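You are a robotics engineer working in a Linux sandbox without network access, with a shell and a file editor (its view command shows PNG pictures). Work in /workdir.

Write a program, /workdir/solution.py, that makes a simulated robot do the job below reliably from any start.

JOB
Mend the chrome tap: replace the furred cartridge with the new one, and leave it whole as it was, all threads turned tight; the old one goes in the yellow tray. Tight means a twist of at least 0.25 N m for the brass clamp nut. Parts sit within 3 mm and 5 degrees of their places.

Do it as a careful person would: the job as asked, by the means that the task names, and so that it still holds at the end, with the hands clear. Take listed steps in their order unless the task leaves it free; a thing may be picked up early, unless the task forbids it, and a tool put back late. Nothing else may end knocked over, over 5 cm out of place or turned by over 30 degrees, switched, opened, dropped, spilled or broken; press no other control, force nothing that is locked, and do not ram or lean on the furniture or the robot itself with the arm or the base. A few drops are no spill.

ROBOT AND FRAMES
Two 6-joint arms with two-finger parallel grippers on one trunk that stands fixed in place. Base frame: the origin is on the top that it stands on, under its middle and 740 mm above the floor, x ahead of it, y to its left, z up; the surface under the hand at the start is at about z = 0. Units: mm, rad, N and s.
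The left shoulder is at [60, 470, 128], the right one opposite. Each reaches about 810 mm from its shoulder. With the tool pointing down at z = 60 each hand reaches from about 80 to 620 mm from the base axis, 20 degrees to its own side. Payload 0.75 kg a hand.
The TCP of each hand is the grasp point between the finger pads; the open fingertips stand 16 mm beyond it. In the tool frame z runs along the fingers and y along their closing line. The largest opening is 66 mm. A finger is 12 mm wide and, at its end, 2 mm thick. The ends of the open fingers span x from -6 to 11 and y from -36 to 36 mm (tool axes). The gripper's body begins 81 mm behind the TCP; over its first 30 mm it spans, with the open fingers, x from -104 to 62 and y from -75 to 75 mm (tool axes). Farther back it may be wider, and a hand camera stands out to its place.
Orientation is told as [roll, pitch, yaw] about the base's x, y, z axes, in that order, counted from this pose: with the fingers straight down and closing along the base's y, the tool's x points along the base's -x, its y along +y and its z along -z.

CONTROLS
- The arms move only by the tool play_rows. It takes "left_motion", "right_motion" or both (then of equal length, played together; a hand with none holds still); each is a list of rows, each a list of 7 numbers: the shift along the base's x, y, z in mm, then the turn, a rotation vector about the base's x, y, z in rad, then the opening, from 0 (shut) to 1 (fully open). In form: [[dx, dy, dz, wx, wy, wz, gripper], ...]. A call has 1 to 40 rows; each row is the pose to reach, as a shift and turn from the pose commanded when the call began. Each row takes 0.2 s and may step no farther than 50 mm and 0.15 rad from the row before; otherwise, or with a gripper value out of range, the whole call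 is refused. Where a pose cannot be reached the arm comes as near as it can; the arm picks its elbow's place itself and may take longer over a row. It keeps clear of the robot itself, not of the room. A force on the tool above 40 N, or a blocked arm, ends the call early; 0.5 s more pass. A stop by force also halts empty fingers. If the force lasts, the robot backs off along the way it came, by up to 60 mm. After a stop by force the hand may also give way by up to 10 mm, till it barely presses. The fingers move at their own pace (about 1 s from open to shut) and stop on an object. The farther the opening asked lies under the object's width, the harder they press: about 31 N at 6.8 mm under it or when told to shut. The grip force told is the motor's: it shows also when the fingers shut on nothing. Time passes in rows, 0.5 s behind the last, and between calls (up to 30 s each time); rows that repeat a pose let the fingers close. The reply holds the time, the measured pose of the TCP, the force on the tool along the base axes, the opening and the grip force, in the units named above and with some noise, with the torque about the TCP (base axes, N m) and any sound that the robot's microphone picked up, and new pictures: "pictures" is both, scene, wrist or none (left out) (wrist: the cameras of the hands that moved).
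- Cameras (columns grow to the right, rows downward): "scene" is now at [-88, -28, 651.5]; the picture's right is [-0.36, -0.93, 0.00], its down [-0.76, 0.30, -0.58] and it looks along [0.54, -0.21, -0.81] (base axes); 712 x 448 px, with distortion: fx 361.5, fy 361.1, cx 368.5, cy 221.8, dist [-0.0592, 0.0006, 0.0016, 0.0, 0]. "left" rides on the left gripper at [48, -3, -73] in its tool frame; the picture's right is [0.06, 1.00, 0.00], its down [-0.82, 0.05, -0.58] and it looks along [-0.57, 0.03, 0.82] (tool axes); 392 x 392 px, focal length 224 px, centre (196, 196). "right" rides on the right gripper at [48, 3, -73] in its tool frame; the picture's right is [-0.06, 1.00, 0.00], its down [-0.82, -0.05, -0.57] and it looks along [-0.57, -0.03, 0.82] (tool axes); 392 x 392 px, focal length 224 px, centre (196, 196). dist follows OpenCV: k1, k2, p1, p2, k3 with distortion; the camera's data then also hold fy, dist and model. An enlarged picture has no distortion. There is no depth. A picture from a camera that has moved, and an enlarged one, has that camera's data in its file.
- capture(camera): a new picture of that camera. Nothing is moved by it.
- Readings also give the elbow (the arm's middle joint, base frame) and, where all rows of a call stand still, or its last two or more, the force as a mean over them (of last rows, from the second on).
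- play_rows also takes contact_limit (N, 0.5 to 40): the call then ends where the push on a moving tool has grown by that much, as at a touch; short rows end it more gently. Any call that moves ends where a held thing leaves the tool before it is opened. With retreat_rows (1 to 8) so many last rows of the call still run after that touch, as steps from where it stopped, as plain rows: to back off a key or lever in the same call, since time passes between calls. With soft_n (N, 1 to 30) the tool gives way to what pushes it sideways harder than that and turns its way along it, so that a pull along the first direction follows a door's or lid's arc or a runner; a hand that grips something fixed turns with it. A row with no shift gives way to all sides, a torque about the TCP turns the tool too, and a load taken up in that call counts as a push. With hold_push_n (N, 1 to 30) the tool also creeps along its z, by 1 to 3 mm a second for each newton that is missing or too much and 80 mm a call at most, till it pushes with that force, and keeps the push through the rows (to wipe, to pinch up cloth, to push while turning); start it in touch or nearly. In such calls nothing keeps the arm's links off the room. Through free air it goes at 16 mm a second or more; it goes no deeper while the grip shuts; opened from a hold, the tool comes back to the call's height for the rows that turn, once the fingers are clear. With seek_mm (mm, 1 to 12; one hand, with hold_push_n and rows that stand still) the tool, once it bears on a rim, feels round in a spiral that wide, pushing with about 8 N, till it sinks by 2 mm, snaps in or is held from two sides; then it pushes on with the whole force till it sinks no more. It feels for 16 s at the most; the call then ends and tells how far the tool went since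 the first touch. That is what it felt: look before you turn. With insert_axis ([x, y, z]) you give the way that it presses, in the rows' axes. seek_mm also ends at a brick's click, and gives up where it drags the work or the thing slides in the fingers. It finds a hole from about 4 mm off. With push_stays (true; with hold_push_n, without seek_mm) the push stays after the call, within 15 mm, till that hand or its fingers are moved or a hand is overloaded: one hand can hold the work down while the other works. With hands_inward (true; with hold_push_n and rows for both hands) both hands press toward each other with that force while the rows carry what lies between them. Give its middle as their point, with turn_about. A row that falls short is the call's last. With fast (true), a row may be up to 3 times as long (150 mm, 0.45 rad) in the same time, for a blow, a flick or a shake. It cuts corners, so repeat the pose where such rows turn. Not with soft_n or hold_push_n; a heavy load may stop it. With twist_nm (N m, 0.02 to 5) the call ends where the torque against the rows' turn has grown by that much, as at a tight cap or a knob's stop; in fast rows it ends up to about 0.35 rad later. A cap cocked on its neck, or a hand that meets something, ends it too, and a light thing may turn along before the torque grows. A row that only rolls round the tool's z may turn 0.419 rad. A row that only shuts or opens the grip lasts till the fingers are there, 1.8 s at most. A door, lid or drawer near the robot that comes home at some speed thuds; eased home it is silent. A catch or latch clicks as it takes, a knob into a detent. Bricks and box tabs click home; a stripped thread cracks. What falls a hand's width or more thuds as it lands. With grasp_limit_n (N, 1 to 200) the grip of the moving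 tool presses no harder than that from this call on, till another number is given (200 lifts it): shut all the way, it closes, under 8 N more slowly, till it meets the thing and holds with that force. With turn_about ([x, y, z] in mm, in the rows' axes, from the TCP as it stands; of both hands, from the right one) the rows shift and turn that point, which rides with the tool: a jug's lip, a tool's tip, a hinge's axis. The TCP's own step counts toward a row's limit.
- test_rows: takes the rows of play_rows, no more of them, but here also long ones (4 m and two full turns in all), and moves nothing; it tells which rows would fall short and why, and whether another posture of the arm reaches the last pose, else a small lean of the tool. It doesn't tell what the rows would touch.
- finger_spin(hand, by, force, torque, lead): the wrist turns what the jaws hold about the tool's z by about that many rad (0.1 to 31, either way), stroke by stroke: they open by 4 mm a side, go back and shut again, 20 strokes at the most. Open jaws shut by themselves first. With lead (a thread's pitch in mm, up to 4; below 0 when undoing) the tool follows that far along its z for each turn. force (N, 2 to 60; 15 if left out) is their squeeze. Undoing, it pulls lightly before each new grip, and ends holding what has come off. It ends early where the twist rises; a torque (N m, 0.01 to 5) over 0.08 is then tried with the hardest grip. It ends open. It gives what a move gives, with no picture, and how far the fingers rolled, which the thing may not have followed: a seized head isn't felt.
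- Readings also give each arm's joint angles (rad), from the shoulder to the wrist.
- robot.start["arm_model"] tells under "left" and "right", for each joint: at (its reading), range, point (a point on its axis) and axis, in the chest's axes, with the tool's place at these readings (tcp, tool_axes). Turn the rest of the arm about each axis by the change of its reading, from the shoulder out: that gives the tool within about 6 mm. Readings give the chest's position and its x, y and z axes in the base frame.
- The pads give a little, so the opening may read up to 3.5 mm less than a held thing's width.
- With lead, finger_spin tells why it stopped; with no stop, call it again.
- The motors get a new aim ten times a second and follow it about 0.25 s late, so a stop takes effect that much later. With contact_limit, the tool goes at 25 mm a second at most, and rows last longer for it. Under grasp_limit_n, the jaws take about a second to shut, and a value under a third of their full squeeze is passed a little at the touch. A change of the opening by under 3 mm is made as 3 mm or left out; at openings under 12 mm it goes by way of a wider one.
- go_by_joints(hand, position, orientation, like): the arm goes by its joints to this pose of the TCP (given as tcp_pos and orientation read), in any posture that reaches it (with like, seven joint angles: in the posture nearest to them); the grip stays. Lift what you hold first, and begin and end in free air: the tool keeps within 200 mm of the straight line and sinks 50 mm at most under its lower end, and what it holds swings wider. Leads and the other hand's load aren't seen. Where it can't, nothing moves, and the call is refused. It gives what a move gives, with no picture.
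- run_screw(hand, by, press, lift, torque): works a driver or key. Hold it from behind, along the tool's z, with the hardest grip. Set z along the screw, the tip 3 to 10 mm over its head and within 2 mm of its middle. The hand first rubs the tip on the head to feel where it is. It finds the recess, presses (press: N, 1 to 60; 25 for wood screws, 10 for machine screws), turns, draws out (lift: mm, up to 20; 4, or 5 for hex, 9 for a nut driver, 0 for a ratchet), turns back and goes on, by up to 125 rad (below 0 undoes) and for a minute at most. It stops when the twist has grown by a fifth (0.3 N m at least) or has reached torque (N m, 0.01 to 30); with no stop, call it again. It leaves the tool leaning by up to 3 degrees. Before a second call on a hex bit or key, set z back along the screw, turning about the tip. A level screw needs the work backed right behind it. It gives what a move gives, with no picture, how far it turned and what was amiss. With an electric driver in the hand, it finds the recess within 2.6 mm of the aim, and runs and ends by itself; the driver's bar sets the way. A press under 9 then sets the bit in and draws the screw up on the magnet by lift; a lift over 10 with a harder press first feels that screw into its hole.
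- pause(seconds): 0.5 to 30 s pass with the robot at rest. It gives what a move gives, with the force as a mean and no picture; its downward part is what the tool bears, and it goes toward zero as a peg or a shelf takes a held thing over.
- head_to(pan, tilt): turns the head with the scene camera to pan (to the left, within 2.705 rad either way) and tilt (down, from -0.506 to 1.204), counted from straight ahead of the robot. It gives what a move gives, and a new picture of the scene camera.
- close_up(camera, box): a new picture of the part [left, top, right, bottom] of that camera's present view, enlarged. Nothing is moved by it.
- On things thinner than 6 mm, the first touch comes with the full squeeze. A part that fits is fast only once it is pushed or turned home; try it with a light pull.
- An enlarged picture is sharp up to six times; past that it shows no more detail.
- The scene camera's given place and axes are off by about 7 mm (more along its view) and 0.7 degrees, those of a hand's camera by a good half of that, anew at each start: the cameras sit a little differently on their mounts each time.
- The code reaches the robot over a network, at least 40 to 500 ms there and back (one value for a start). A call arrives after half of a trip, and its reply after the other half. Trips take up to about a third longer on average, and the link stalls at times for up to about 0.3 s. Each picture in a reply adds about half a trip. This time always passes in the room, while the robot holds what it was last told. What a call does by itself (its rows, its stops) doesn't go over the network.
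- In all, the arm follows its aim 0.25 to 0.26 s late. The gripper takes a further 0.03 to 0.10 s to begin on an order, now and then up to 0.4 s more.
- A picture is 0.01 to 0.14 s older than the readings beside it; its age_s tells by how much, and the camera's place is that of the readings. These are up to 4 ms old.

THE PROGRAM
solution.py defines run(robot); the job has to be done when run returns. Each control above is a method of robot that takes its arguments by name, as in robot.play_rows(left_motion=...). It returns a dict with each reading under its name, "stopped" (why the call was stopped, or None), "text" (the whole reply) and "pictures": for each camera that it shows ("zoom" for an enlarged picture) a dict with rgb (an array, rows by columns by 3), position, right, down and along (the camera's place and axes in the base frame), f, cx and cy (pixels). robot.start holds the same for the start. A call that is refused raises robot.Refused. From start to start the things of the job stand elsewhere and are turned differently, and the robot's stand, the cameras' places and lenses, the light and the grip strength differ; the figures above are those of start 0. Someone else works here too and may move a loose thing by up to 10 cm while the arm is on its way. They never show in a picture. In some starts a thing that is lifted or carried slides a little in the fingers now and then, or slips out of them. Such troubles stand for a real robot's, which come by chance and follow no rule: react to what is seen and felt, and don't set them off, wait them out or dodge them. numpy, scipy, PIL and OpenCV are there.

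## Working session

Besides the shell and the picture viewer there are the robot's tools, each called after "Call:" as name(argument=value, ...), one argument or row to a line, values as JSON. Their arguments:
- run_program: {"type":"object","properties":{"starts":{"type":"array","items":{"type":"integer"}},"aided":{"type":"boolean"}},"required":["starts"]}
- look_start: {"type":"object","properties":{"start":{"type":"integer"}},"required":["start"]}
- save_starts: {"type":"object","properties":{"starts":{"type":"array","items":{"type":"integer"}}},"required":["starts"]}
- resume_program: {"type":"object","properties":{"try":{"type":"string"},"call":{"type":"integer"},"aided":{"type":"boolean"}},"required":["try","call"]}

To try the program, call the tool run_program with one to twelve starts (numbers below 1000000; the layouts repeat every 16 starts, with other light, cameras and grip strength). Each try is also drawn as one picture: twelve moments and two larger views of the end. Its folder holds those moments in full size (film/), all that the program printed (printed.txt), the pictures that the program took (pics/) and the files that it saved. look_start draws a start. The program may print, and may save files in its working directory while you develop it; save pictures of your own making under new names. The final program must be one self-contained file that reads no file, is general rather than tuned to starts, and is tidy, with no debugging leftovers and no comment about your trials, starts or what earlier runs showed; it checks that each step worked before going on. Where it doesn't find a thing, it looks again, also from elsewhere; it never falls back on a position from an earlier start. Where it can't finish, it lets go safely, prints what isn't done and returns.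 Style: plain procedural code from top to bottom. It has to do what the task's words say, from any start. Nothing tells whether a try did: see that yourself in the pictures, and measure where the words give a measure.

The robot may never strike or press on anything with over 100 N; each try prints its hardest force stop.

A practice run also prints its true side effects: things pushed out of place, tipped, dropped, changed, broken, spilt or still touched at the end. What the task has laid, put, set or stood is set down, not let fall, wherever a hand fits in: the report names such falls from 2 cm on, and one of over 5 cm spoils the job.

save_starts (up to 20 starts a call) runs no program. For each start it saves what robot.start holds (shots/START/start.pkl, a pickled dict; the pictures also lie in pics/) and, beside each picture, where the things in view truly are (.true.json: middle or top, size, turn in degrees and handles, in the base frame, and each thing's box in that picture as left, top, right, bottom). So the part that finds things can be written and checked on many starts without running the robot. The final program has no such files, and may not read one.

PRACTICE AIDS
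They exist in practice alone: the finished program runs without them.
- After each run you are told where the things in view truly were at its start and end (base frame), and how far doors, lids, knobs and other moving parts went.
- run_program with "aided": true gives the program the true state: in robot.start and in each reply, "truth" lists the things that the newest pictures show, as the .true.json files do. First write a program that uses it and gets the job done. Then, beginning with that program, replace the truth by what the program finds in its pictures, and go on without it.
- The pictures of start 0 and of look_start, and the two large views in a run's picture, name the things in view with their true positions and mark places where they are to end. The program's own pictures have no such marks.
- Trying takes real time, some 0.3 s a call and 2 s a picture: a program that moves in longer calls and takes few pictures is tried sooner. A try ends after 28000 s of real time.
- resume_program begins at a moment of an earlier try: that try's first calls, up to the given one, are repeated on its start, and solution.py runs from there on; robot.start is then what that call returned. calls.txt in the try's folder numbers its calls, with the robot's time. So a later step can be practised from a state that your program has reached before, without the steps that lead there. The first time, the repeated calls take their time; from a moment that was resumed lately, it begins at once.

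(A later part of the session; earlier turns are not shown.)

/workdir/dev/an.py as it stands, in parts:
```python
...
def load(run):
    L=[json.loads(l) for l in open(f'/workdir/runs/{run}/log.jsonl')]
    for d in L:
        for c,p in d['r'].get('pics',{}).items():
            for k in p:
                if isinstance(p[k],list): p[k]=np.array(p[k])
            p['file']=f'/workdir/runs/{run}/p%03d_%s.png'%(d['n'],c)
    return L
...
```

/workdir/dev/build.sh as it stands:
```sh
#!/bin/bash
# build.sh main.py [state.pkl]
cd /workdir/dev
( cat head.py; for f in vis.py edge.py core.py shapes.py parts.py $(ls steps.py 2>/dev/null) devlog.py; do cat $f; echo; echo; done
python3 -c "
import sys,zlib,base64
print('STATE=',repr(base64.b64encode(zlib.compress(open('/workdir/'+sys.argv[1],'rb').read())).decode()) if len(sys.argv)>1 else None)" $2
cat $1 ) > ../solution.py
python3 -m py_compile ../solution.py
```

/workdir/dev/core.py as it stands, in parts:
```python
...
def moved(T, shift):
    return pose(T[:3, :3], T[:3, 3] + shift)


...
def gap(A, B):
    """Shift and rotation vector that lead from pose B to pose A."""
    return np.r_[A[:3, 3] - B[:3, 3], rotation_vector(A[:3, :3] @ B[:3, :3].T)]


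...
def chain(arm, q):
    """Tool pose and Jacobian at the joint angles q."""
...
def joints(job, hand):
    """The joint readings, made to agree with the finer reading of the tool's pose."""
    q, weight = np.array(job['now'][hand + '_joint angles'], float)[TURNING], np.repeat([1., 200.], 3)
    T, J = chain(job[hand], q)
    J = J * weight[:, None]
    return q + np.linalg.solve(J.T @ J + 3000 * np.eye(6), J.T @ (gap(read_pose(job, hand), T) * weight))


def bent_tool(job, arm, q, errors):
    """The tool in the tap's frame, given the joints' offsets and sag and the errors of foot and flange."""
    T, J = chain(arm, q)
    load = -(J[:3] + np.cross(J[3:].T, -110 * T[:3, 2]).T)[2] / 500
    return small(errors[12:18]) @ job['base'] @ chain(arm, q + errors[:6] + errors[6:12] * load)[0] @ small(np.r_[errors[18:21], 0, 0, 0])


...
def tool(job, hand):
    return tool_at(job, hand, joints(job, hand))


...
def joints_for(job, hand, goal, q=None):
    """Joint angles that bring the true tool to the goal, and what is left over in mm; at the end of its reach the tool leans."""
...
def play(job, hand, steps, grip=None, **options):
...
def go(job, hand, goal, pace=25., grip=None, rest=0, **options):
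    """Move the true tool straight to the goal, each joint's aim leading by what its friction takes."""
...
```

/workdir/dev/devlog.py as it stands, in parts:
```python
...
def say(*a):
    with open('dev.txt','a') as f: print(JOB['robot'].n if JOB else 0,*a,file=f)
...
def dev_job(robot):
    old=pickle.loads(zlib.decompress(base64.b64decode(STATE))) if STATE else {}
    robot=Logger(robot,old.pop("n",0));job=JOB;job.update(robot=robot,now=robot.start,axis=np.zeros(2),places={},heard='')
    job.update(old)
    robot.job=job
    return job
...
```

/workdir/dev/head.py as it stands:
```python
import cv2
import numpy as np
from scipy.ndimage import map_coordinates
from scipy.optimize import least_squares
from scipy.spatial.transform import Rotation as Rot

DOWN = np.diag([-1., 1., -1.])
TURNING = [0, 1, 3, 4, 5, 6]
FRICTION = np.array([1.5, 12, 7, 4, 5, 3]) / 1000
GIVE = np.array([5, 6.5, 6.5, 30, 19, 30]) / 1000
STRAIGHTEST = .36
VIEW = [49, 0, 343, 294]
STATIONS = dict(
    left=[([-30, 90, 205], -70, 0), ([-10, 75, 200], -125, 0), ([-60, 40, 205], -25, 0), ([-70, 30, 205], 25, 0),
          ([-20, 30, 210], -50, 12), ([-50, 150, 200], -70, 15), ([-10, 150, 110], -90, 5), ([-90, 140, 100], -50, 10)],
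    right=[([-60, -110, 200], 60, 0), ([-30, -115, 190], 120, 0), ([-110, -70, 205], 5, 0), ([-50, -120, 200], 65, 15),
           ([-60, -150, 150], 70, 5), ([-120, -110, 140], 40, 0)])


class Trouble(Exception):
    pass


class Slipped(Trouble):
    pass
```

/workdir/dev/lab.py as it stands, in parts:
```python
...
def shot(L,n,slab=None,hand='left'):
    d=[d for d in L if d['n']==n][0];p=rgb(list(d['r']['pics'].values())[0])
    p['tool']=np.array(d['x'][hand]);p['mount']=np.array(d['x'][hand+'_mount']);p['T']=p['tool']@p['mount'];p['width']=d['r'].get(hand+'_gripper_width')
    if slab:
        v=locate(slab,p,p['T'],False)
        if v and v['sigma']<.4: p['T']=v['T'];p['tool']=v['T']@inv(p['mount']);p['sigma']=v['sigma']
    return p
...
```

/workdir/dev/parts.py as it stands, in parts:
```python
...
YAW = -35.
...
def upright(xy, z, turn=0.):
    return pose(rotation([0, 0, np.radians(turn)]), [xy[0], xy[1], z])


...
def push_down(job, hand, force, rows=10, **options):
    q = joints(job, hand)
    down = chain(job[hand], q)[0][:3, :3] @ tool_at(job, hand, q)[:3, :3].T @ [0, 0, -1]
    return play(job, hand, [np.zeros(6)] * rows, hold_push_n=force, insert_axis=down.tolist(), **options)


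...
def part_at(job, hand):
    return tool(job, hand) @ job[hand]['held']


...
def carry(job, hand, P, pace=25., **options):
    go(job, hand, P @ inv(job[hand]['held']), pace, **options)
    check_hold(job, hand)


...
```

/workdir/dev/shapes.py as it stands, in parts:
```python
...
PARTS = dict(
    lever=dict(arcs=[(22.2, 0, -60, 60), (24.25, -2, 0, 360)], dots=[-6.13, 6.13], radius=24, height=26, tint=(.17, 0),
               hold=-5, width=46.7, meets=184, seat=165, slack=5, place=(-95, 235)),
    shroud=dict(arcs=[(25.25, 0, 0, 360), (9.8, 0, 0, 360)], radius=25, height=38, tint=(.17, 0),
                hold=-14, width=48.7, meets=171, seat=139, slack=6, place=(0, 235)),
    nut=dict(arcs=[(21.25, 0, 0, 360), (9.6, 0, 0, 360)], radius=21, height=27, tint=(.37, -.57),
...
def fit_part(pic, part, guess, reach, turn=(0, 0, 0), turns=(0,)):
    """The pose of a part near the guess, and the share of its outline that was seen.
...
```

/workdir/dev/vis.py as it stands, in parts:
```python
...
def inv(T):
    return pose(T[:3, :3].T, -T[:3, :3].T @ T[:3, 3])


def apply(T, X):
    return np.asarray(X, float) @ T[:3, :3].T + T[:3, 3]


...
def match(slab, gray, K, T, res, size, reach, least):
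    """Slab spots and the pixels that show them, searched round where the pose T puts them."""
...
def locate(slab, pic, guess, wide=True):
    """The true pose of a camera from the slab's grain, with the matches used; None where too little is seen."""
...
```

```bash
cd /workdir/dev; cat t37.py; python3 t37.py 2>&1 | tail -70 | cut -c1-200; ls ../runs/031_start8/*.pkl ../runs/031_start15/*.pkl ../runs/031_start13/*.pkl | tr '\n' ' '
```

```text
from lab import *
import re,sys
for s in (1,3,6,7,8,10,13,15,16,25,30):
    run='031_start%d'%s;L=load(run)
    lines=open('/workdir/runs/%s/dev.txt'%run).read().split('\n')
    fs=sorted(glob.glob('/workdir/runs/%s/state_*.pkl'%run),key=lambda f:int(f.split('_')[-1][:-4]));job=pickle.load(open(fs[-1],'rb'))
    for i,l in enumerate(lines):
        m=re.match(r'(\d+) push 8',l)
        if not m: continue
        n=int(m[1]);prev=[x for x in lines[:i] if re.match(r'\d+ +fit \w+ \(10, 2',x)][-1];nxt=[x for x in lines[i:] if re.match(r'\d+ +fit \w+ \(10, 2',x)][0]
        g=lambda x:(x.split()[2],np.array(re.search(r'\[([^\]]*)\]',x)[1].split(),float))
        name,p=g(prev);hand='right' if name=='cartridge' else 'left'
        pic=shot(L,n-1,hand=hand);v=locate(job['slab'],pic,pic['T'],False)
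        tr={t['name']:np.array(t['centre']) for t in L[n-1]['r']['truth'] if 'centre' in t}
        key=[k for k in tr if (name if name!='cartridge' else 'new') in k][0]
        d=tr[key][:2]-tr.get('mixer tap body',np.zeros(3))[:2]-[46-33*(name=='lever'),0]
        A=np.array(L[n-1]['x'][hand]);B=np.array(L[n]['x'][hand])
        job['now']=L[n-2]['r'];q=joints(job,hand)
        print(s,n,name[:4],'est',(p[:2]-job['axis']).round(1),'z %.0f'%p[2],'true',d,'loc',v and '%.2f %d'%(v['sigma'],len(v['spots'])),'drift',(B-A)[:3,3].round(1),'lag',(lag(job,hand,q)*1e3).round()[[1,2,4]],'end z %.0f'%g(nxt)[1][2],nxt.split()[-1] if name!='cartridge' else '')
1 234 cart est [ 0.1 -0.9] z 178 true [0. 0.] loc 0.26 53 drift [ -0.4  -1.7 -29.6] lag [-7. -7.  6.] end z 148 
1 295 ring est [-0.3 -0.1] z 168 true [0. 1.] loc 0.11 173 drift [ -1.7   1.4 -38.4] lag [-7. -4.  5.] end z 130 t2
1 324 nut est [-0.3  0.7] z 167 true [0. 1.] loc 0.11 168 drift [ -0.4   0.1 -28.7] lag [-13.  -9.   5.] end z 138 t0
1 396 shro est [-0.1  0. ] z 170 true [0. 0.] loc 0.13 158 drift [ -0.2  -0.1 -28.4] lag [-24.  -4.  -5.] end z 140 t1
1 435 leve est [-0.8  0.5] z 191 true [0. 1.] loc 0.17 110 drift [  0.2   0.1 -23.3] lag [-12.  -6.   4.] end z 167 t2
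3 217 cart est [ 0.1 -0.5] z 183 true [0. 0.] loc 0.16 52 drift [  0.2  -0.5 -34.9] lag [-21.  -7.   5.] end z 148 
3 268 ring est [0.4 1.1] z 173 true [1. 1.] loc 0.11 169 drift [  0.7   0.  -43.7] lag [-22.  -3.  -3.] end z 129 t1
3 298 nut est [0.4 1.1] z 167 true [0. 1.] loc 0.12 162 drift [  0.1  -1.4 -29.3] lag [-19. -10.   4.] end z 137 t0
3 357 shro est [0.3 0.2] z 172 true [0. 0.] loc 0.12 151 drift [  1.   -0.3 -31.7] lag [-20.  -9.   4.] end z 140 t1
3 391 leve est [ 0.7 -0. ] z 187 true [1. 0.] loc 0.17 105 drift [ -0.3   0.2 -19.1] lag [-26.  -5.   1.] end z 167 t2
6 214 cart est [-0.7  0.2] z 182 true [5. 9.] loc 0.55 34 drift [ 1.8  2.3 -1.1] lag [ 8. -4. -5.] end z 181 
6 221 cart est [0.1 0.2] z 185 true [5. 8.] loc 0.56 33 drift [ 0.8  1.4 -4.6] lag [ 4. -8.  4.] end z 181 
6 227 cart est [-0.3 -0.6] z 186 true [5. 7.] loc 0.62 34 drift [ 0.1  1.  -6.2] lag [11. -6.  5.] end z 181 
6 243 cart est [ 0.3 -0.1] z 187 true [6. 8.] loc 0.54 36 drift [-2.  -3.7 -7. ] lag [-9. -5. -3.] end z 180 
6 251 cart est [ 0.4 -0.4] z 184 true [6. 8.] loc 0.51 32 drift [ 3.5  3.5 -3.3] lag [14.  1. -2.] end z 180 
7 216 cart est [ 0.5 -0.1] z 174 true [1. 1.] loc 0.32 45 drift [ -0.7  -0.2 -26.9] lag [-13.   5.  -7.] end z 148 
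7 267 ring est [0.6 0.4] z 164 true [1. 1.] loc 0.11 175 drift [ -1.2  -0.6 -35.5] lag [-23.  -6.  -6.] end z 129 t0
7 297 nut est [0.1 0.9] z 166 true [0. 2.] loc 0.12 166 drift [ -0.2  -1.1 -28.3] lag [-14.  -7.  -2.] end z 138 t0
7 363 shro est [0.5 1. ] z 172 true [0. 1.] loc 0.12 157 drift [ -0.3  -0.9 -31.6] lag [-21.  -7.   6.] end z 140 t1
7 397 leve est [-0.2 -0.8] z 188 true [0. 1.] loc 0.21 105 drift [  0.3  -1.  -22.6] lag [ 7. -1.  5.] end z 167 t0
8 203 cart est [-0.8 -0.7] z 187 true [0. 0.] loc 0.32 46 drift [  0.6  -0.5 -38.8] lag [-9. -8.  4.] end z 149 
8 258 ring est [-0.2  0.6] z 172 true [1. 1.] loc 0.10 183 drift [  0.6  -0.1 -41.9] lag [-23.  -7.  -4.] end z 130 t2
8 290 nut est [-0.2 -0.6] z 168 true [ 1. -1.] loc 0.08 168 drift [  1.5  -0.5 -28.7] lag [ 8. -2.  3.] end z 142 t0
8 298 nut est [-0.1  0.7] z 165 true [1. 1.] loc 0.08 168 drift [ -0.5   0.1 -26.3] lag [-25. -10.   5.] end z 138 t0
8 358 shro est [ 0.8 -0.1] z 180 true [2. 0.] loc 0.11 169 drift [  2.7  -2.8 -16.5] lag [10. -4.  0.] end z 159 t23
8 365 shro est [0.  1.1] z 175 true [1. 1.] loc 0.08 113 drift [  0.6  -2.2 -28.8] lag [-22.  -9.   5.] end z 146 t2
8 373 shro est [-0.1  0.6] z 180 true [1. 0.] loc 0.10 97 drift [  5.1  -3.9 -14.2] lag [ 1. -3. -5.] end z 172 t23
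8 389 shro est [-5.  -3.4] z 178 true [-11.   0.] loc 0.21 43 drift [ 5.3 -7.2 -4.2] lag [ 6.  0. -5.] end z 173 t0
8 405 shro est [ 6.1 -2.9] z 177 true [-8. 10.] loc 0.34 37 drift [ 6.  -8.  -7.5] lag [-32.  13.   7.] end z 167 t6
10 221 cart est [-0.4 -0.8] z 179 true [-1.  0.] loc 0.33 42 drift [ -0.2   0.7 -30.9] lag [-23. -11.   5.] end z 147 
10 274 ring est [0.8 0.5] z 166 true [0. 1.] loc 0.09 175 drift [ -1.    1.1 -36.8] lag [-15.  -3.  -5.] end z 129 t1
10 304 nut est [0.2 0.1] z 170 true [0. 0.] loc 0.08 165 drift [  0.2  -0.3 -32. ] lag [-17.  -6.  -4.] end z 138 t0
10 367 shro est [0.7 0.1] z 177 true [1. 1.] loc 0.11 164 drift [ -0.3  -0.1 -36.5] lag [ 9. -2.  4.] end z 140 t0
10 414 leve est [0.7 0.4] z 189 true [1. 1.] loc 0.27 97 drift [  0.1   0.5 -21.1] lag [7. 1. 4.] end z 166 t1
13 209 cart est [-0.2  0.8] z 177 true [1. 2.] loc 0.32 42 drift [ 0.3 -0.5 -0.5] lag [-15.   6.  -5.] end z 175 
13 215 cart est [ 0.3 -0. ] z 185 true [1. 1.] loc 0.30 32 drift [ 1.5  3.3 -8.3] lag [11. -4.  5.] end z 177 
13 223 cart est [ 0.5 -0.4] z 183 true [1. 0.] loc 0.44 30 drift [ -2.4  -2.6 -35.1] lag [-23.   4.  -6.] end z 147 
13 271 ring est [0.  0.7] z 170 true [0. 1.] loc 0.10 171 drift [ -1.1   2.2 -17.3] lag [-20.  -6.   5.] end z 151 t1
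13 276 ring est [ 1.  -0.2] z 171 true [1. 0.] loc 0.09 171 drift [ -0.2  -0.3 -41.4] lag [10.  1.  5.] end z 129 t1
13 306 nut est [-0.3  0.5] z 170 true [0. 1.] loc 0.10 165 drift [ -0.2   0.8 -32.4] lag [-6. -8.  5.] end z 138 t0
13 369 shro est [-0.1 -0.1] z 166 true [0. 1.] loc 0.11 149 drift [ -0.4   0.1 -26.3] lag [-20.  -0.  -4.] end z 140 t0
13 417 leve est [-0.2  1.1] z 181 true [0. 2.] loc 0.29 100 drift [  0.4  -0.1 -12.3] lag [-20.  -9.   4.] end z 167 t2
15 245 cart est [-0.2  0.3] z 174 true [1. 1.] loc 0.33 49 drift [ -1.1  -0.7 -25.7] lag [-26.   1.  -4.] end z 147 
15 352 ring est [ 0.3 -1.1] z 170 true [ 1. -1.] loc 0.10 170 drift [ -1.6   2.7 -39.2] lag [-17.  -8.   4.] end z 129 t2
15 385 nut est [-0.3 -0.8] z 170 true [ 1. -1.] loc 0.10 155 drift [ -0.6   0.8 -32.3] lag [ 2.  1. -5.] end z 138 t0
15 445 shro est [0.8 0.1] z 169 true [1. 1.] loc 0.13 147 drift [ -0.7   0.1 -28.7] lag [-20.  -1.  -5.] end z 141 t1
15 483 leve est [-0.  -0.4] z 188 true [ 2. -1.] loc 0.30 88 drift [ -1.1   1.5 -19.7] lag [6. 1. 4.] end z 167 t0
16 215 cart est [-0.6 -0.1] z 182 true [0. 1.] loc 0.21 41 drift [-1.2  2.1 -4.4] lag [-20. -11.   1.] end z 176 
16 231 cart est [-0.8 -0.3] z 187 true [0. 0.] loc 0.32 36 drift [  0.1   0.8 -38.3] lag [-1. -8.  5.] end z 148 
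16 280 ring est [ 0.  -0.9] z 171 true [0. 0.] loc 0.11 179 drift [  1.2  -0.8 -42.5] lag [13. -6.  4.] end z 128 t1
16 322 nut est [-0.5  0.4] z 166 true [0. 1.] loc 0.09 163 drift [  0.4  -0.8 -28.3] lag [ 6. -6.  3.] end z 137 t0
16 380 shro est [-0.6 -0.4] z 180 true [0. 0.] loc 0.11 150 drift [  0.2  -0.4 -40. ] lag [ 7. -7.  4.] end z 140 t0
16 419 leve est [-0.8 -0.8] z 190 true [0. 1.] loc 0.22 98 drift [  0.5  -2.5 -21.8] lag [-24.  -8.  -4.] end z 166 t1
25 279 cart est [-0.6 -1. ] z 185 true [0. 0.] loc 0.24 56 drift [  0.5  -0.9 -36.2] lag [-20.   3.  -2.] end z 148 
25 334 ring est [1.  0.3] z 169 true [1. 0.] loc 0.11 166 drift [ -0.1   1.  -39.8] lag [-5. -1. -4.] end z 129 t0
25 369 nut est [0.3 1.1] z 170 true [0. 1.] loc 0.11 155 drift [ -1.4  -1.  -31.9] lag [-5. -7.  1.] end z 138 t0
25 428 shro est [0.9 0.4] z 173 true [1. 1.] loc 0.13 138 drift [ -1.2  -0.9 -32. ] lag [-14.  -1.  -5.] end z 140 t1
25 462 leve est [0.4 0.3] z 188 true [1. 1.] loc 0.17 96 drift [ -0.1   0.6 -19.7] lag [-27.  -9.  -2.] end z 167 t2
30 218 cart est [-1.   0.1] z 180 true [0. 1.] loc 0.46 44 drift [  1.4   0.4 -19.1] lag [-20.  -7.   4.] end z 164 
30 228 cart est [ 0.2 -0.2] z 177 true [1. 1.] loc 0.50 32 drift [ -0.    0.  -27.6] lag [-19.   6.  -5.] end z 149 
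30 285 ring est [0.  0.4] z 170 true [0. 0.] loc 0.11 174 drift [ -0.9   0.7 -40.5] lag [-16.  -5.  -3.] end z 129 t0
30 314 nut est [-0.5  0.4] z 177 true [0. 0.] loc 0.11 164 drift [ -0.1   0.  -39. ] lag [ 7. -5.  6.] end z 138 t0
30 375 shro est [ 1.  -0.4] z 179 true [ 1. -1.] loc 0.13 147 drift [ -0.6  -0.5 -34.4] lag [ 9.  3. -6.] end z 145 t2
30 409 leve est [-0.3  1. ] z 186 true [0. 2.] loc 0.20 105 drift [-0.8  0.3 -6.9] lag [-26.  -6.  -6.] end z 178 t2
30 416 leve est [0.9 0.2] z 179 true [1. 0.] loc 0.18 106 drift [ -0.8   0.  -11.7] lag [-18.  -2.  -5.] end z 167 t1
../runs/031_start13/state_126.pkl ../runs/031_start13/state_135.pkl ../runs/031_start13/state_151.pkl ../runs/031_start13/state_161.pkl ../runs/031_start13/state_177.pkl ../runs/031_start13/state_186.pkl ../runs/031_start13/state_202.pkl ../runs/031_start13/state_231.pkl ../runs/031_start13/state_251.pkl ../runs/031_start13/state_263.pkl ../runs/031_start13/state_284.pkl ../runs/031_start13/state_296.pkl ../runs/031_start13/state_307.pkl ../runs/031_start13/state_350.pkl ../runs/031_start13/state_361.pkl ../runs/031_start13/state_377.pkl ../runs/031_start13/state_397.pkl ../runs/031_start13/state_410.pkl ../runs/031_start13/state_423.pkl ../runs/031_start13/state_44.pkl ../runs/031_start13/state_57.pkl ../runs/031_start13/state_65.pkl ../runs/031_start13/state_81.pkl ../runs/031_start13/state_89.pkl ../runs/031_start15/state_145.pkl ../runs/031_start15/state_154.pkl ../runs/031_start15/state_189.pkl ../runs/031_start15/state_199.pkl ../runs/031_start15/state_215.pkl ../runs/031_start15/state_224.pkl ../runs/031_start15/state_238.pkl ../runs/031_start15/state_253.pkl ../runs/031_start15/state_327.pkl ../runs/031_start15/state_343.pkl ../runs/031_start15/state_360.pkl ../runs/031_start15/state_372.pkl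 ../runs/031_start15/state_386.pkl ../runs/031_start15/state_426.pkl ../runs/031_start15/state_437.pkl ../runs/031_start15/state_44.pkl ../runs/031_start15/state_454.pkl ../runs/031_start15/state_465.pkl ../runs/031_start15/state_476.pkl ../runs/031_start15/state_490.pkl ../runs/031_start15/state_58.pkl ../runs/031_start15/state_66.pkl ../runs/031_start15/state_89.pkl ../runs/031_start15/state_97.pkl ../runs/031_start8/state_124.pkl ../runs/031_start8/state_133.pkl ../runs/031_start8/state_147.pkl ../runs/031_start8/state_157.pkl ../runs/031_start8/state_172.pkl ../runs/031_start8/state_181.pkl ../runs/031_start8/state_195.pkl ../runs/031_start8/state_210.pkl ../runs/031_start8/state_234.pkl ../runs/031_start8/state_246.pkl ../runs/031_start8/state_266.pkl ../runs/031_start8/state_278.pkl ../runs/031_start8/state_299.pkl ../runs/031_start8/state_337.pkl ../runs/031_start8/state_348.pkl ../runs/031_start8/state_44.pkl ../runs/031_start8/state_56.pkl ../runs/031_start8/state_64.pkl ../runs/031_start8/state_80.pkl ../runs/031_start8/state_88.pkl 
```

```bash
cd /workdir/dev; cat > e16.py <<'EOF'
def rows_for(job,hand,shift):
    q=joints(job,hand)
    q2=joints_for(job,hand,moved(tool(job,hand),shift))[0]
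    return gap(chain(job[hand],q2)[0],chain(job[hand],q)[0])
def run(robot):
    job=dev_job(robot)
    h='left'
    xy=np.array([70.,75.]);rad=np.array([.74,-.67]);tan=np.array([.67,.74])
    def err():
        P=part_at(job,h);b=apply(P,[0,0,-38]);e=b[:2]-xy
        return np.array([e@rad,e@tan,P[2,3]])
    carry(job,h,upright([-30,110],203,YAW),30)
    for trial in range(30):
        kind='ABCDE'[trial%5]
        carry(job,h,upright(xy+[-20,25],225,YAW),30)
        carry(job,h,upright(xy,209,YAW),12,rest=1)
        out=[]
        if kind in 'AB':
            for _ in range(4):
                carry(job,h,upright(xy,176,YAW),7)
                if np.linalg.norm(err()[:2])<.9: break
            out.append(err())
            if kind=='A': push_down(job,h,8,1)
            else:
                d=rows_for(job,h,[0,0,-20])[:3]
                play(job,h,[np.zeros(6)],hold_push_n=8,insert_axis=(d/np.linalg.norm(d)).tolist())
            out.append(err())
        else:
            carry(job,h,upright(xy,192,YAW),7)
            step,gain=dict(C=(2.5,.6),D=(5,.8),E=(1.5,.5))[kind]
            for _ in range(25):
                P=part_at(job,h);e=apply(P,[0,0,-38])[:2]-xy
                out.append(err())
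                if P[2,3]<164: break
                play(job,h,[rows_for(job,h,np.r_[-gain*e,-step])])
        say(kind,' '.join('(%.1f %.1f %.0f)'%tuple(e) for e in out))
    say('axis',rows_for(job,h,[0,0,-20]))
EOF
./build.sh e16.py runs/031_start8/state_348.pkl
```

```text
(no output)
```

Call:
resume_program(
  try="031_start8",
  call=348,
  aided=true,
)

```text
start 8: the program ran to its end; ended at 778 s after 240 calls; force stops 0; side effects: tp shroud is still touched; picture: runs/032_start8/film.png
truly, at the start (base frame, mm): new cartridge middle [364.0, -189.0, 49.0], turned -81.0 degrees; chrome shroud middle [390.0, 40.0, 120.0], turned -90.0 degrees; chrome tap lever middle [357.0, 40.0, 152.0], turned -90.0 degrees; yellow tray top [250.0, -175.0, 13.0], turned -90.0 degrees; yellow tray middle [250.0, -175.0, 24.0], turned -90.0 degrees; mixer tap body middle [344.0, 40.0, 62.0], turned -90.0 degrees; plumbing job board middle [350.0, 40.0, 14.0], turned -90.0 degrees; tap leaflet middle [625.0, 46.0, 133.0], turned -90.0 degrees
truly, at the end (base frame, mm): new cartridge middle [390.0, 41.0, 118.0], turned -89.0 degrees; brass clamp nut middle [391.0, 40.0, 119.0], turned -139.0 degrees; chrome shroud middle [461.0, 115.0, 141.0], turned -81.0 degrees; chrome tap lever middle [259.0, 275.0, 22.0], turned -87.0 degrees; furred cartridge middle [248.0, -188.0, 26.0], turned 19.0 degrees; yellow tray top [250.0, -175.0, 13.0], turned -90.0 degrees; mixer tap body middle [344.0, 40.0, 62.0], turned -90.0 degrees; tap leaflet middle [625.0, 46.0, 133.0], turned -90.0 degrees; plumbing job board middle [350.0, 40.0, 14.0], turned -90.0 degrees; yellow tray middle [250.0, -175.0, 24.0], turned -90.0 degrees
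```

```bash
cd /workdir/runs; sort -k2,2 -s 032_start8/dev.txt | cut -c1-400
```

```text
355 A (-0.3 -0.4 178) (0.7 -0.1 176)
394 A (0.4 0.7 164) (0.4 0.6 160)
430 A (0.7 0.1 169) (-0.2 -0.5 166)
469 A (0.7 -0.2 176) (-0.5 -0.4 173)
510 A (1.1 -0.8 178) (2.0 -1.2 176)
552 A (0.1 -0.3 174) (0.5 -0.4 174)
362 B (-0.4 0.7 175) (-0.6 0.7 171)
398 B (0.7 0.6 168) (0.3 0.6 164)
436 B (0.7 -0.1 177) (1.9 0.8 176)
473 B (0.9 -0.1 172) (0.9 -0.2 168)
515 B (0.1 0.0 175) (-0.5 -0.1 171)
556 B (0.4 0.4 168) (0.6 -0.0 165)
371 C (1.4 -0.0 188) (1.3 -0.1 182) (-0.2 -0.2 173) (-0.5 -0.1 169) (0.3 -0.3 168) (0.6 -0.3 167) (-0.6 -0.2 161)
407 C (2.8 -0.2 187) (1.3 -0.7 175) (0.2 -0.7 172) (-0.1 -0.7 170) (-0.4 -0.8 167) (-0.8 -0.9 165) (-0.2 -0.7 163)
445 C (0.5 -0.3 186) (0.4 0.1 180) (0.7 -0.3 179) (-0.3 -0.1 172) (0.2 -0.2 169) (-0.4 -0.1 164) (-0.2 -0.3 162)
483 C (1.9 -0.5 180) (1.1 -0.6 178) (0.1 -0.8 175) (0.4 -0.6 173) (-0.3 -0.7 171) (-0.5 -0.6 168) (-0.2 -0.4 166) (-0.7 -0.3 163)
527 C (1.7 0.1 184) (0.5 -0.0 181) (0.4 -0.2 179) (-0.2 0.1 177) (-0.2 0.0 174) (0.5 0.0 173) (-0.5 -0.2 169) (-0.1 -0.1 168) (0.3 -0.2 166) (0.5 -0.4 163)
564 C (1.3 -1.6 189) (0.9 -1.6 182) (0.5 -1.9 177) (0.5 -1.4 173) (1.0 -0.2 170) (-0.2 0.5 163)
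377 D (1.9 -1.6 194) (0.7 -1.5 181) (-0.5 -1.2 168) (-0.1 -0.4 163)
413 D (1.6 -0.4 188) (-0.6 -0.4 174) (-0.3 -0.7 168) (-0.8 -0.5 160)
451 D (0.8 -1.5 182) (0.1 -1.7 172) (0.4 -1.6 167) (-0.9 -0.9 161)
489 D (2.3 0.8 193) (0.8 -0.3 178) (0.1 -0.2 170) (-0.3 -0.7 164)
533 D (2.0 0.4 184) (-0.0 0.3 173) (-0.6 -0.3 168) (-0.6 -1.4 162)
570 D (2.4 0.8 189) (-0.2 0.0 173) (0.0 -0.0 169) (-0.5 -0.3 163)
390 E (0.2 -0.6 183) (0.6 -0.5 182) (-0.1 -0.7 177) (-0.4 -0.7 175) (-0.0 -0.7 174) (-0.3 -0.8 171) (0.2 -0.8 171) (0.3 -0.6 169) (0.0 -0.5 166) (0.2 0.4 165) (-0.6 0.3 162)
426 E (2.0 -1.7 184) (1.8 -1.6 182) (0.1 -1.6 175) (-0.0 -1.6 173) (0.6 -1.4 172) (-0.1 -0.2 170) (-0.9 0.0 168) (-0.2 0.0 168) (-0.4 -0.1 166) (-0.2 -0.0 166) (0.3 0.6 163)
464 E (-0.3 -1.4 183) (0.0 -1.4 180) (0.7 -1.5 179) (0.5 -1.3 177) (-0.3 -1.3 172) (-0.2 -0.4 170) (-0.3 -0.2 169) (-0.7 -0.0 166) (-0.5 0.2 165) (-0.2 0.4 164) (0.1 0.2 163)
503 E (1.8 -1.8 186) (0.9 -1.8 180) (0.3 -1.7 176) (-0.3 -1.4 174) (-0.2 -0.4 173) (0.3 -0.1 172) (-0.1 -0.0 169) (-0.5 -0.0 169) (0.6 -0.1 169) (-0.1 0.1 165) (0.2 0.2 165) (0.6 0.3 164)
547 E (0.9 -0.4 185) (0.9 -0.6 184) (1.1 -0.3 180) (0.1 -0.3 174) (0.4 -0.3 174) (0.5 -0.6 172) (0.2 -0.5 170) (0.4 -0.4 168) (-0.1 -0.4 167) (-0.5 -0.1 166) (-0.5 -0.4 164) (-0.2 -0.3 164)
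588 E (0.7 -2.3 181) (1.0 -2.2 181) (-0.3 -2.2 178) (-0.3 -0.0 176) (0.1 -0.1 174) (0.1 0.0 173) (0.0 0.0 172) (-0.4 0.1 170) (-0.7 0.0 169) (-0.7 0.1 168) (-1.0 -0.1 166) (-1.1 -0.0 166) (-0.6 -0.1 166) (0.6 0.0 167) (1.1 0.0 166) (0.3 0.2 161)
588 axis [  0.107   0.001 -20.003   0.      0.      0.   ]
355 push 8  p [ 72.7  72.8 159. ] o [ -0.3  -0.5 -34.9] F [12.6, -12.1, 3.0] Tz -0.02 w 48.6 q6 0.10
394 push 8  p [ 73.3  73.2 143.1] o [ -0.    1.  -34.8] F [16.9, -13.9, 3.0] Tz -0.06 w 48.6 q6 0.10
430 push 8  p [ 72.1  72.9 149.3] o [  0.1   0.4 -34.7] F [17.4, -15.7, 3.2] Tz 0.02 w 48.2 q6 0.11
469 push 8  p [ 71.7  73.2 156.4] o [  0.   -0.1 -35.1] F [17.8, -16.6, 4.5] Tz 0.03 w 47.4 q6 0.10
510 push 8  p [ 72.8  71.1 159.3] o [ -0.1  -0.7 -35.1] F [17.7, -16.2, 5.0] Tz 0.0 w 47.4 q6 0.10
552 push 8  p [ 72.5  72.6 157.8] o [ -0.1   0.  -34.9] F [16.7, -14.5, 3.9] Tz -0.04 w 47.4 q6 0.10
```

```bash
cd /workdir/runs; sed -n '/strip nut/,$p' 031_start11/dev.txt | cut -c1-220 | head -40; echo; sed -n '/strip nut/,/strip ring/p' 031_start25/dev.txt | cut -c1-220 | head -70
```

```text
90 == strip nut
93   fit nut (4, 4, 0) [  0.8  -0.2 133. ] lean [ 0. -0.] seen 0.88 | T  [390, 41, 119] y-90 t0
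102 grip nut p [  3.6   1.6 127.6] o [ -0.8  -0.7 158.1] F [-1.5, 3.0, 3.4] Tz -0.06 w 39.4 q6 -2.60
103 !! stopped in row 7 (left hand): the held thing left the tool; the commanded pose is now the measured one
103 roll 5.20 p [ 19.3  16.7 130.9] o [  0.7   0.7 -45.2] F [-2.8, 4.4, -1.7] Tz 0.01 w 0.0 q6 0.09
106 !! stopped in row 1 (left hand): the arm was blocked (hand on something outside); the commanded pose is now the m
108 !! stopped in row 3 (left hand): the arm was blocked (hand on something outside); the commanded pose is now the m
112 !! stopped in row 2 (left hand): the arm was blocked (hand on something outside); the commanded pose is now the m
114 grip nut p [ 18.1   1.8 135. ] o [  1.6   2.7 165.6] F [15.4, -12.6, 3.6] Tz 0.15 w 0.0 q6 -2.49
114 File "solution.py", line 1257, in g
    r=f(*a,**k)
  File "solution.py", line 1034, in strip
    take_off(job, name, P, attempt)
    ~~~~~~~~^^^^^^^^^^^^^^^^^^^^^^^
  File "solution.py", line 985, in take_off
    unscrew(job)
    ~~~~~~~^^^^^
  File "solution.py", line 967, in unscrew
    regrip_nut(job, PARTS['nut']['seat'] + min(1.25 * stroke, 4.5), -2.6)
    ~~~~~~~~~~^^^^^^^^^^^^^^^^^^^^^^^^^^^^^^^^^^^^^^^^^^^^^^^^^^^^^^^^^^^
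  File "solution.py", line 962, in regrip_nut
    raise Trouble('the fingers do not get hold of the nut')
<run_path>.Trouble: the fingers do not get hold of the nut


88 == strip nut
91   fit nut (4, 4, 0) [  0.6  -0.6 133. ] lean [ 0. -0.] seen 0.77 | T  [390, 41, 119] y-90 t0
102 grip nut p [  1.2  -0.7 127.3] o [ -0.3  -0.  158.7] F [1.6, -0.7, 3.2] Tz 0.0 w 40.5 q6 -2.60
103 roll 5.20 p [  0.7  -0.9 128.3] o [-0.1 -0.1 95.9] F [1.6, -1.8, 1.7] Tz -0.04 w 40.0 q6 2.59
107 grip nut p [  0.9  -0.8 127.2] o [ -0.2   0.  158.9] F [-3.6, 4.8, 0.6] Tz -0.02 w 40.0 q6 -2.60
108 roll 5.20 p [  0.7  -0.8 128.8] o [-0.2 -0.2 96.1] F [-7.6, 7.5, -4.1] Tz -0.02 w 40.0 q6 2.59
112 grip nut p [  0.5  -0.7 128.2] o [ -0.2  -0.1 159.4] F [-5.8, 7.2, -0.3] Tz -0.02 w 40.5 q6 -2.59
113 roll 5.20 p [  0.6  -0.6 129.3] o [-0.1 -0.3 96.6] F [10.5, -12.6, 8.2] Tz 0.01 w 40.5 q6 2.60
117 grip nut p [  0.4  -0.4 129.8] o [ -0.2  -0.1 159.1] F [-9.4, 12.6, 0.5] Tz 0.08 w 40.8 q6 -2.59
118 roll 5.20 p [  0.9  -0.1 130.7] o [-0.1 -0.4 96.5] F [4.6, -5.8, 4.6] Tz 0.02 w 40.8 q6 2.60
122   fit nut (10, 2, 10) [  0.5  -1.1 139.4] lean [1.7 1.2] seen 0.81 | T  [390, 41, 124] y16 t0
122   held [0.3 0.2 6.4] yaw 96.6
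134 grip nut p [ -0.8  -0.1 134. ] o [ -0.   -0.2 158.8] F [10.4, -14.9, 6.3] Tz 0.02 w 40.8 q6 -2.60
135 !! stopped in row 9 (left hand): the held thing left the tool; the commanded pose is now the measured one
135 roll 5.20 p [  5.3 -14.5 152.3] o [ -2.9  -4.7 -26.7] F [6.3, -6.5, -2.1] Tz 0.01 w 0.0 q6 0.45
144   fit nut (4, 4, 8) [  1.1  -1.  137.1] lean [-0.  0.] seen 0.83 | T  [390, 37, 127] y77 t2
155 grip nut p [  0.8  -1.4 127.3] o [ -0.2   0.1 158.8] F [10.7, -14.5, 0.6] Tz -0.06 w 40.5 q6 -2.59
156 roll 5.20 p [  0.9  -0.1 134.1] o [-0.8  0.5 96.5] F [5.9, -6.3, 1.6] Tz 0.02 w 40.5 q6 2.60
165 grip nut p [  0.3  -0.8 132. ] o [ -0.1  -0.  159. ] F [7.7, -10.4, 0.7] Tz -0.02 w 40.2 q6 -2.59
166 roll 5.20 p [  0.4  -0.6 140.2] o [-1.1  0.7 96.7] F [-7.7, 11.5, -5.8] Tz 0.02 w 40.2 q6 2.61
175 grip nut p [  0.5  -0.8 129.7] o [  0.    0.2 158.7] F [12.6, -17.0, 0.3] Tz -0.05 w 40.2 q6 -2.59
176 roll 5.20 p [ -0.4   0.1 137.7] o [-1.2  0.6 96.5] F [0.1, -0.1, -0.8] Tz -0.05 w 40.2 q6 2.61
186 grip nut p [  4.2   1.1 134. ] o [  0.1   0.7 159.8] F [0.4, 1.0, -0.4] Tz 0.01 w 40.2 q6 -2.58
187 roll 5.20 p [ -1.4  -1.1 146.1] o [-1.5  1.2 96.9] F [-4.2, 5.4, -2.0] Tz 0.0 w 40.2 q6 2.62
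189   fit nut (10, 2, 10) [ -1.3   2.5 157.8] lean [-0.4 -0.2] seen 0.96 | T  [387, 40, 147] y-163 t2
189   held [-3.3 -0.3 -0.9] yaw 97.3
194   fit nut (10, 2, 10) [ -0.6  -5.6 198.3] lean [-2.2 -0.4] seen 0.93 | T  [390, 35, 184] y-163 t2
194   held [-3.3 -0.3 -1. ] yaw 96.9
195 == set_down nut
196 roll -2.30 p [-33.3  30.2 228.2] o [  0.2  -3.6 -35. ] F [10.9, -17.3, 6.1] Tz 0.03 w 40.0 q6 0.32
200   fit nut (10, 2, 10) [-50.  151.4  48.7] lean [ 6.  -3.3] seen 1.00 | T  [339, 192, 35] y68 t7
200   held [-4.8  0.   1.9] yaw -35.3
201 push 6  p [-54.4 154.5  38.5] o [ -0.8   1.7 -35.3] F [-0.4, -0.3, 6.4] Tz 0.04 w 40.0 q6 0.15
204 == strip ring
```

```bash
cd /workdir/dev; cat an.py | head -40; cat > t39.py <<'EOF'
from lab import *
import re,sys
for s in (1,3,6,7,8,10,13,15,16,25,30):
    run='031_start%d'%s;L=load(run)
    lines=open('/workdir/runs/%s/dev.txt'%run).read().split('\n')
    fs=sorted(glob.glob('/workdir/runs/%s/state_*.pkl'%run),key=lambda f:int(f.split('_')[-1][:-4]));job=pickle.load(open(fs[-1],'rb'))
    a=int([l for l in lines if '== put_in' in l][0].split()[0])
    ns=[int(l.split()[0]) for l in lines if re.match(r'\d+ +held',l) and int(l.split()[0])>a][:3]
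    arm=job['right']
    for n in ns:
        d=L[n]
        if 'new cartridge' not in [t['name'] for t in d['r']['truth']] or d['kw'].get('camera')!='right': continue
        pic=shot(L,n,hand='right');job['now']=L[n-1]['r'];q=joints(job,'right')
        M=bent_tool(job,arm,q,arm['errors'])@arm['mount']
        v=locate(job['slab'],pic,M,False)
        K=np.r_[job['axis'],114]
        loc=(apply(M@inv(v['T']),K)-K).round(1) if v else None
        pic['T']=M
        P,seen=fit_part(pic,PARTS['socket'],upright(job['axis'],114),(3,3,3))
        print(s,n,'slab says socket at',loc,v and '%.2f'%v['sigma'],'socket fit',(P[:3,3]-K).round(1),'%.2f'%seen)
EOF
python3 t39.py; cat > t40.py <<'EOF'
from lab import *
for hand in ('left','right'):
    F=[];
    for s in (1,3,7,10,13,15,16,30):
        run='031_start%d'%s;L=load(run)
        for l in open('/workdir/runs/%s/go.txt'%run):
            w=l.split()
            if w[1]==hand:
                n=int(w[0]);dz=np.array(L[n]['x'][hand])[2,3]-np.array(L[n-1]['x'][hand])[2,3] if n>8 else 0
                F.append([L[n]['r'][hand+'_contact_force'][2],dz,np.hypot(float(w[3]),float(w[4]))])
    F=np.array(F)
    for near in (1,0):
      for dn in (1,0):
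        m=((F[:,2]<20)==near)&((F[:,1]<0)==dn)
        print(hand,'near' if near else 'far','down' if dn else 'up',m.sum(),np.percentile(F[m,0],[1,5,25,50,75,95,99]).round(1))
EOF
python3 t40.py
```

```text
import json, numpy as np, cv2
from scipy.spatial.transform import Rotation as Rot
np.set_printoptions(precision=3,suppress=True,linewidth=200)
R0=np.diag([-1.,1.,-1.])
def load(run):
    L=[json.loads(l) for l in open(f'/workdir/runs/{run}/log.jsonl')]
    for d in L:
        for c,p in d['r'].get('pics',{}).items():
            for k in p:
                if isinstance(p[k],list): p[k]=np.array(p[k])
            p['file']=f'/workdir/runs/{run}/p%03d_%s.png'%(d['n'],c)
    return L
def rgb(p):
    p['rgb']=cv2.imread(p['file'])[:,:,::-1].copy(); return p
def rot(r,h='left'): return Rot.from_euler('xyz',r[h+'_orientation']).as_matrix()@R0
IDX=[0,1,3,4,5,6]
class Arm:
    def __init__(s,st,h='left'):
        m=st['arm_model'][h];c=np.array(st['chest position'])
        s.at=np.array(m['at'])[IDX];s.pt=np.array(m['point'])[IDX]+c;s.ax=np.array(m['axis'])[IDX];s.ax/=np.linalg.norm(s.ax,axis=1)[:,None]
        s.tcp=np.array(m['tcp'])+c;s.R=Rot.from_matrix(np.array(m['tool_axes']).T).as_matrix()
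    def fk(s,q):
        R=np.eye(3);t=np.zeros(3);P=[];A=[]
        for j in range(6):
            P.append(R@s.pt[j]+t);A.append(R@s.ax[j])
            Q=Rot.from_rotvec(s.ax[j]*(q[j]-s.at[j])).as_matrix()
            t=t+R@(s.pt[j]-Q@s.pt[j]);R=R@Q
        p=R@s.tcp+t
        J=np.array([np.r_[np.cross(a,p-o),a] for a,o in zip(A,P)]).T
        return p,R@s.R,J
    def ik(s,p,R,q):
        q=np.array(q,float)
        for _ in range(30):
            a,B,J=s.fk(q);e=np.r_[p-a,Rot.from_matrix(R@B.T).as_rotvec()*200];J=J.copy();J[3:]*=200
            q+=np.linalg.solve(J.T@J+1e-2*np.eye(6),J.T@e)
            if np.abs(e).max()<1e-4:break
        return q
1 230 slab says socket at [0.7 0.5 0.7] 0.30 socket fit [ 0.5 -0.2  1.6] 0.66
1 233 slab says socket at [0.4 0.7 1.1] 0.26 socket fit [0.7 0.2 1.3] 0.71
1 235 slab says socket at [0.4 0.2 1.3] 0.16 socket fit [ 0.5 -0.3  1.9] 0.75
3 212 slab says socket at [-0.9  0.5 -0.2] 0.25 socket fit [-0.7  0.4  0.1] 0.69
3 216 slab says socket at [-1.   0.8  0.3] 0.16 socket fit [-0.7  0.4  0.5] 0.73
3 218 slab says socket at [-1.   0.6  0.5] 0.17 socket fit [-0.9  0.4  1.1] 0.74
6 211 slab says socket at [-1.7  0.5  0.8] 0.40 socket fit [-1.5 -0.4  2.4] 0.56
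6 213 slab says socket at [-1.9  0.1  1. ] 0.55 socket fit [-1.7 -0.3  1.7] 0.60
6 215 slab says socket at [-2.1  0.4  1. ] 0.75 socket fit [ 3.5  1.1 -4.3] 0.43
7 212 slab says socket at [0.1 0.3 0.3] 0.29 socket fit [-0.  -0.1  1.6] 0.66
7 215 slab says socket at [0.1 0.5 1. ] 0.31 socket fit [ 0.2 -0.1  1.7] 0.74
7 217 slab says socket at [-0.2  0.3  0.7] 0.27 socket fit [-0.2 -0.4  1.7] 0.75
8 198 slab says socket at [-0.2  0.1  1.1] 0.33 socket fit [-0.7 -0.2  2.3] 0.57
8 202 slab says socket at [0.  0.1 0.8] 0.32 socket fit [-0.7 -0.3  1.9] 0.61
8 204 slab says socket at [-0.4  0.1  1.9] 0.25 socket fit [-1.  -0.5  3.2] 0.71
10 216 slab says socket at [-1.   1.2  0.6] 0.45 socket fit [-0.9  0.6  0.8] 0.62
10 220 slab says socket at [-0.9  0.7  0.4] 0.33 socket fit [-0.9  0.5  0.8] 0.68
10 222 slab says socket at [-0.9  1.1  1.3] 0.27 socket fit [-1.   0.4  1.4] 0.70
13 205 slab says socket at [-1.6  1.4  0.2] 0.31 socket fit [-1.6  1.6  0.3] 0.71
13 208 slab says socket at [-1.6  1.5  1. ] 0.32 socket fit [-1.9  1.1  0.8] 0.72
13 210 slab says socket at [-1.3  1.5  0.6] 0.34 socket fit [-2.   1.   1.2] 0.70
15 241 slab says socket at [-0.3  0.4  0.9] 0.37 socket fit [-0.6  0.1  2.1] 0.64
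15 244 slab says socket at [-0.3  0.6  1.5] 0.33 socket fit [-0.6  0.2  2.6] 0.74
15 246 slab says socket at [-0.7  0.5  1.3] 0.28 socket fit [-1.  -0.1  2.4] 0.71
16 208 slab says socket at [-0.8  0.7 -0.7] 0.26 socket fit [-0.4  0.9 -1. ] 0.68
16 211 slab says socket at [-1.9  1.1  0.2] 0.27 socket fit [-1.6  1.1  0.7] 0.68
16 214 slab says socket at [-0.8  0.4 -0.9] 0.21 socket fit [-0.5  0.3 -0.6] 0.73
25 274 slab says socket at [-0.9  0.2  1.2] 0.21 socket fit [-0.9 -0.1  1.5] 0.74
25 278 slab says socket at [-0.9  0.4  1.2] 0.24 socket fit [-0.9  0.2  1.8] 0.75
25 280 slab says socket at [-0.2 -0.1  1.5] 0.25 socket fit [-0.7 -0.4  2.4] 0.73
30 213 slab says socket at [0.4 0.5 0.6] 0.44 socket fit [ 0.3 -0.2  1.5] 0.58
30 217 slab says socket at [0.5 0.6 1. ] 0.45 socket fit [ 0.2 -0.3  2.1] 0.72
30 219 slab says socket at [0.5 0.3 0.4] 0.29 socket fit [ 0.1 -0.4  2.4] 0.75
left near down 497 [-6.8 -5.3 -0.1  3.   4.2  5.8  7.9]
left near up 486 [-8.3 -7.1 -6.  -4.7 -1.5  3.3  5.6]
left far down 359 [-6.7 -5.3  1.9  3.4  4.2  4.8  6.1]
left far up 360 [-8.2 -7.6 -6.  -4.4  3.   7.   7.7]
right near down 75 [-6.8 -6.2 -3.6  2.8  4.1  5.2  5.5]
right near up 95 [-7.4 -7.1 -6.2 -5.5 -4.4  1.   2.6]
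right far down 137 [-6.2 -3.5 -1.9  2.5  4.   4.8  5.3]
right far up 97 [-7.4 -7.1 -5.9 -1.3  3.3  4.6  5.2]
```

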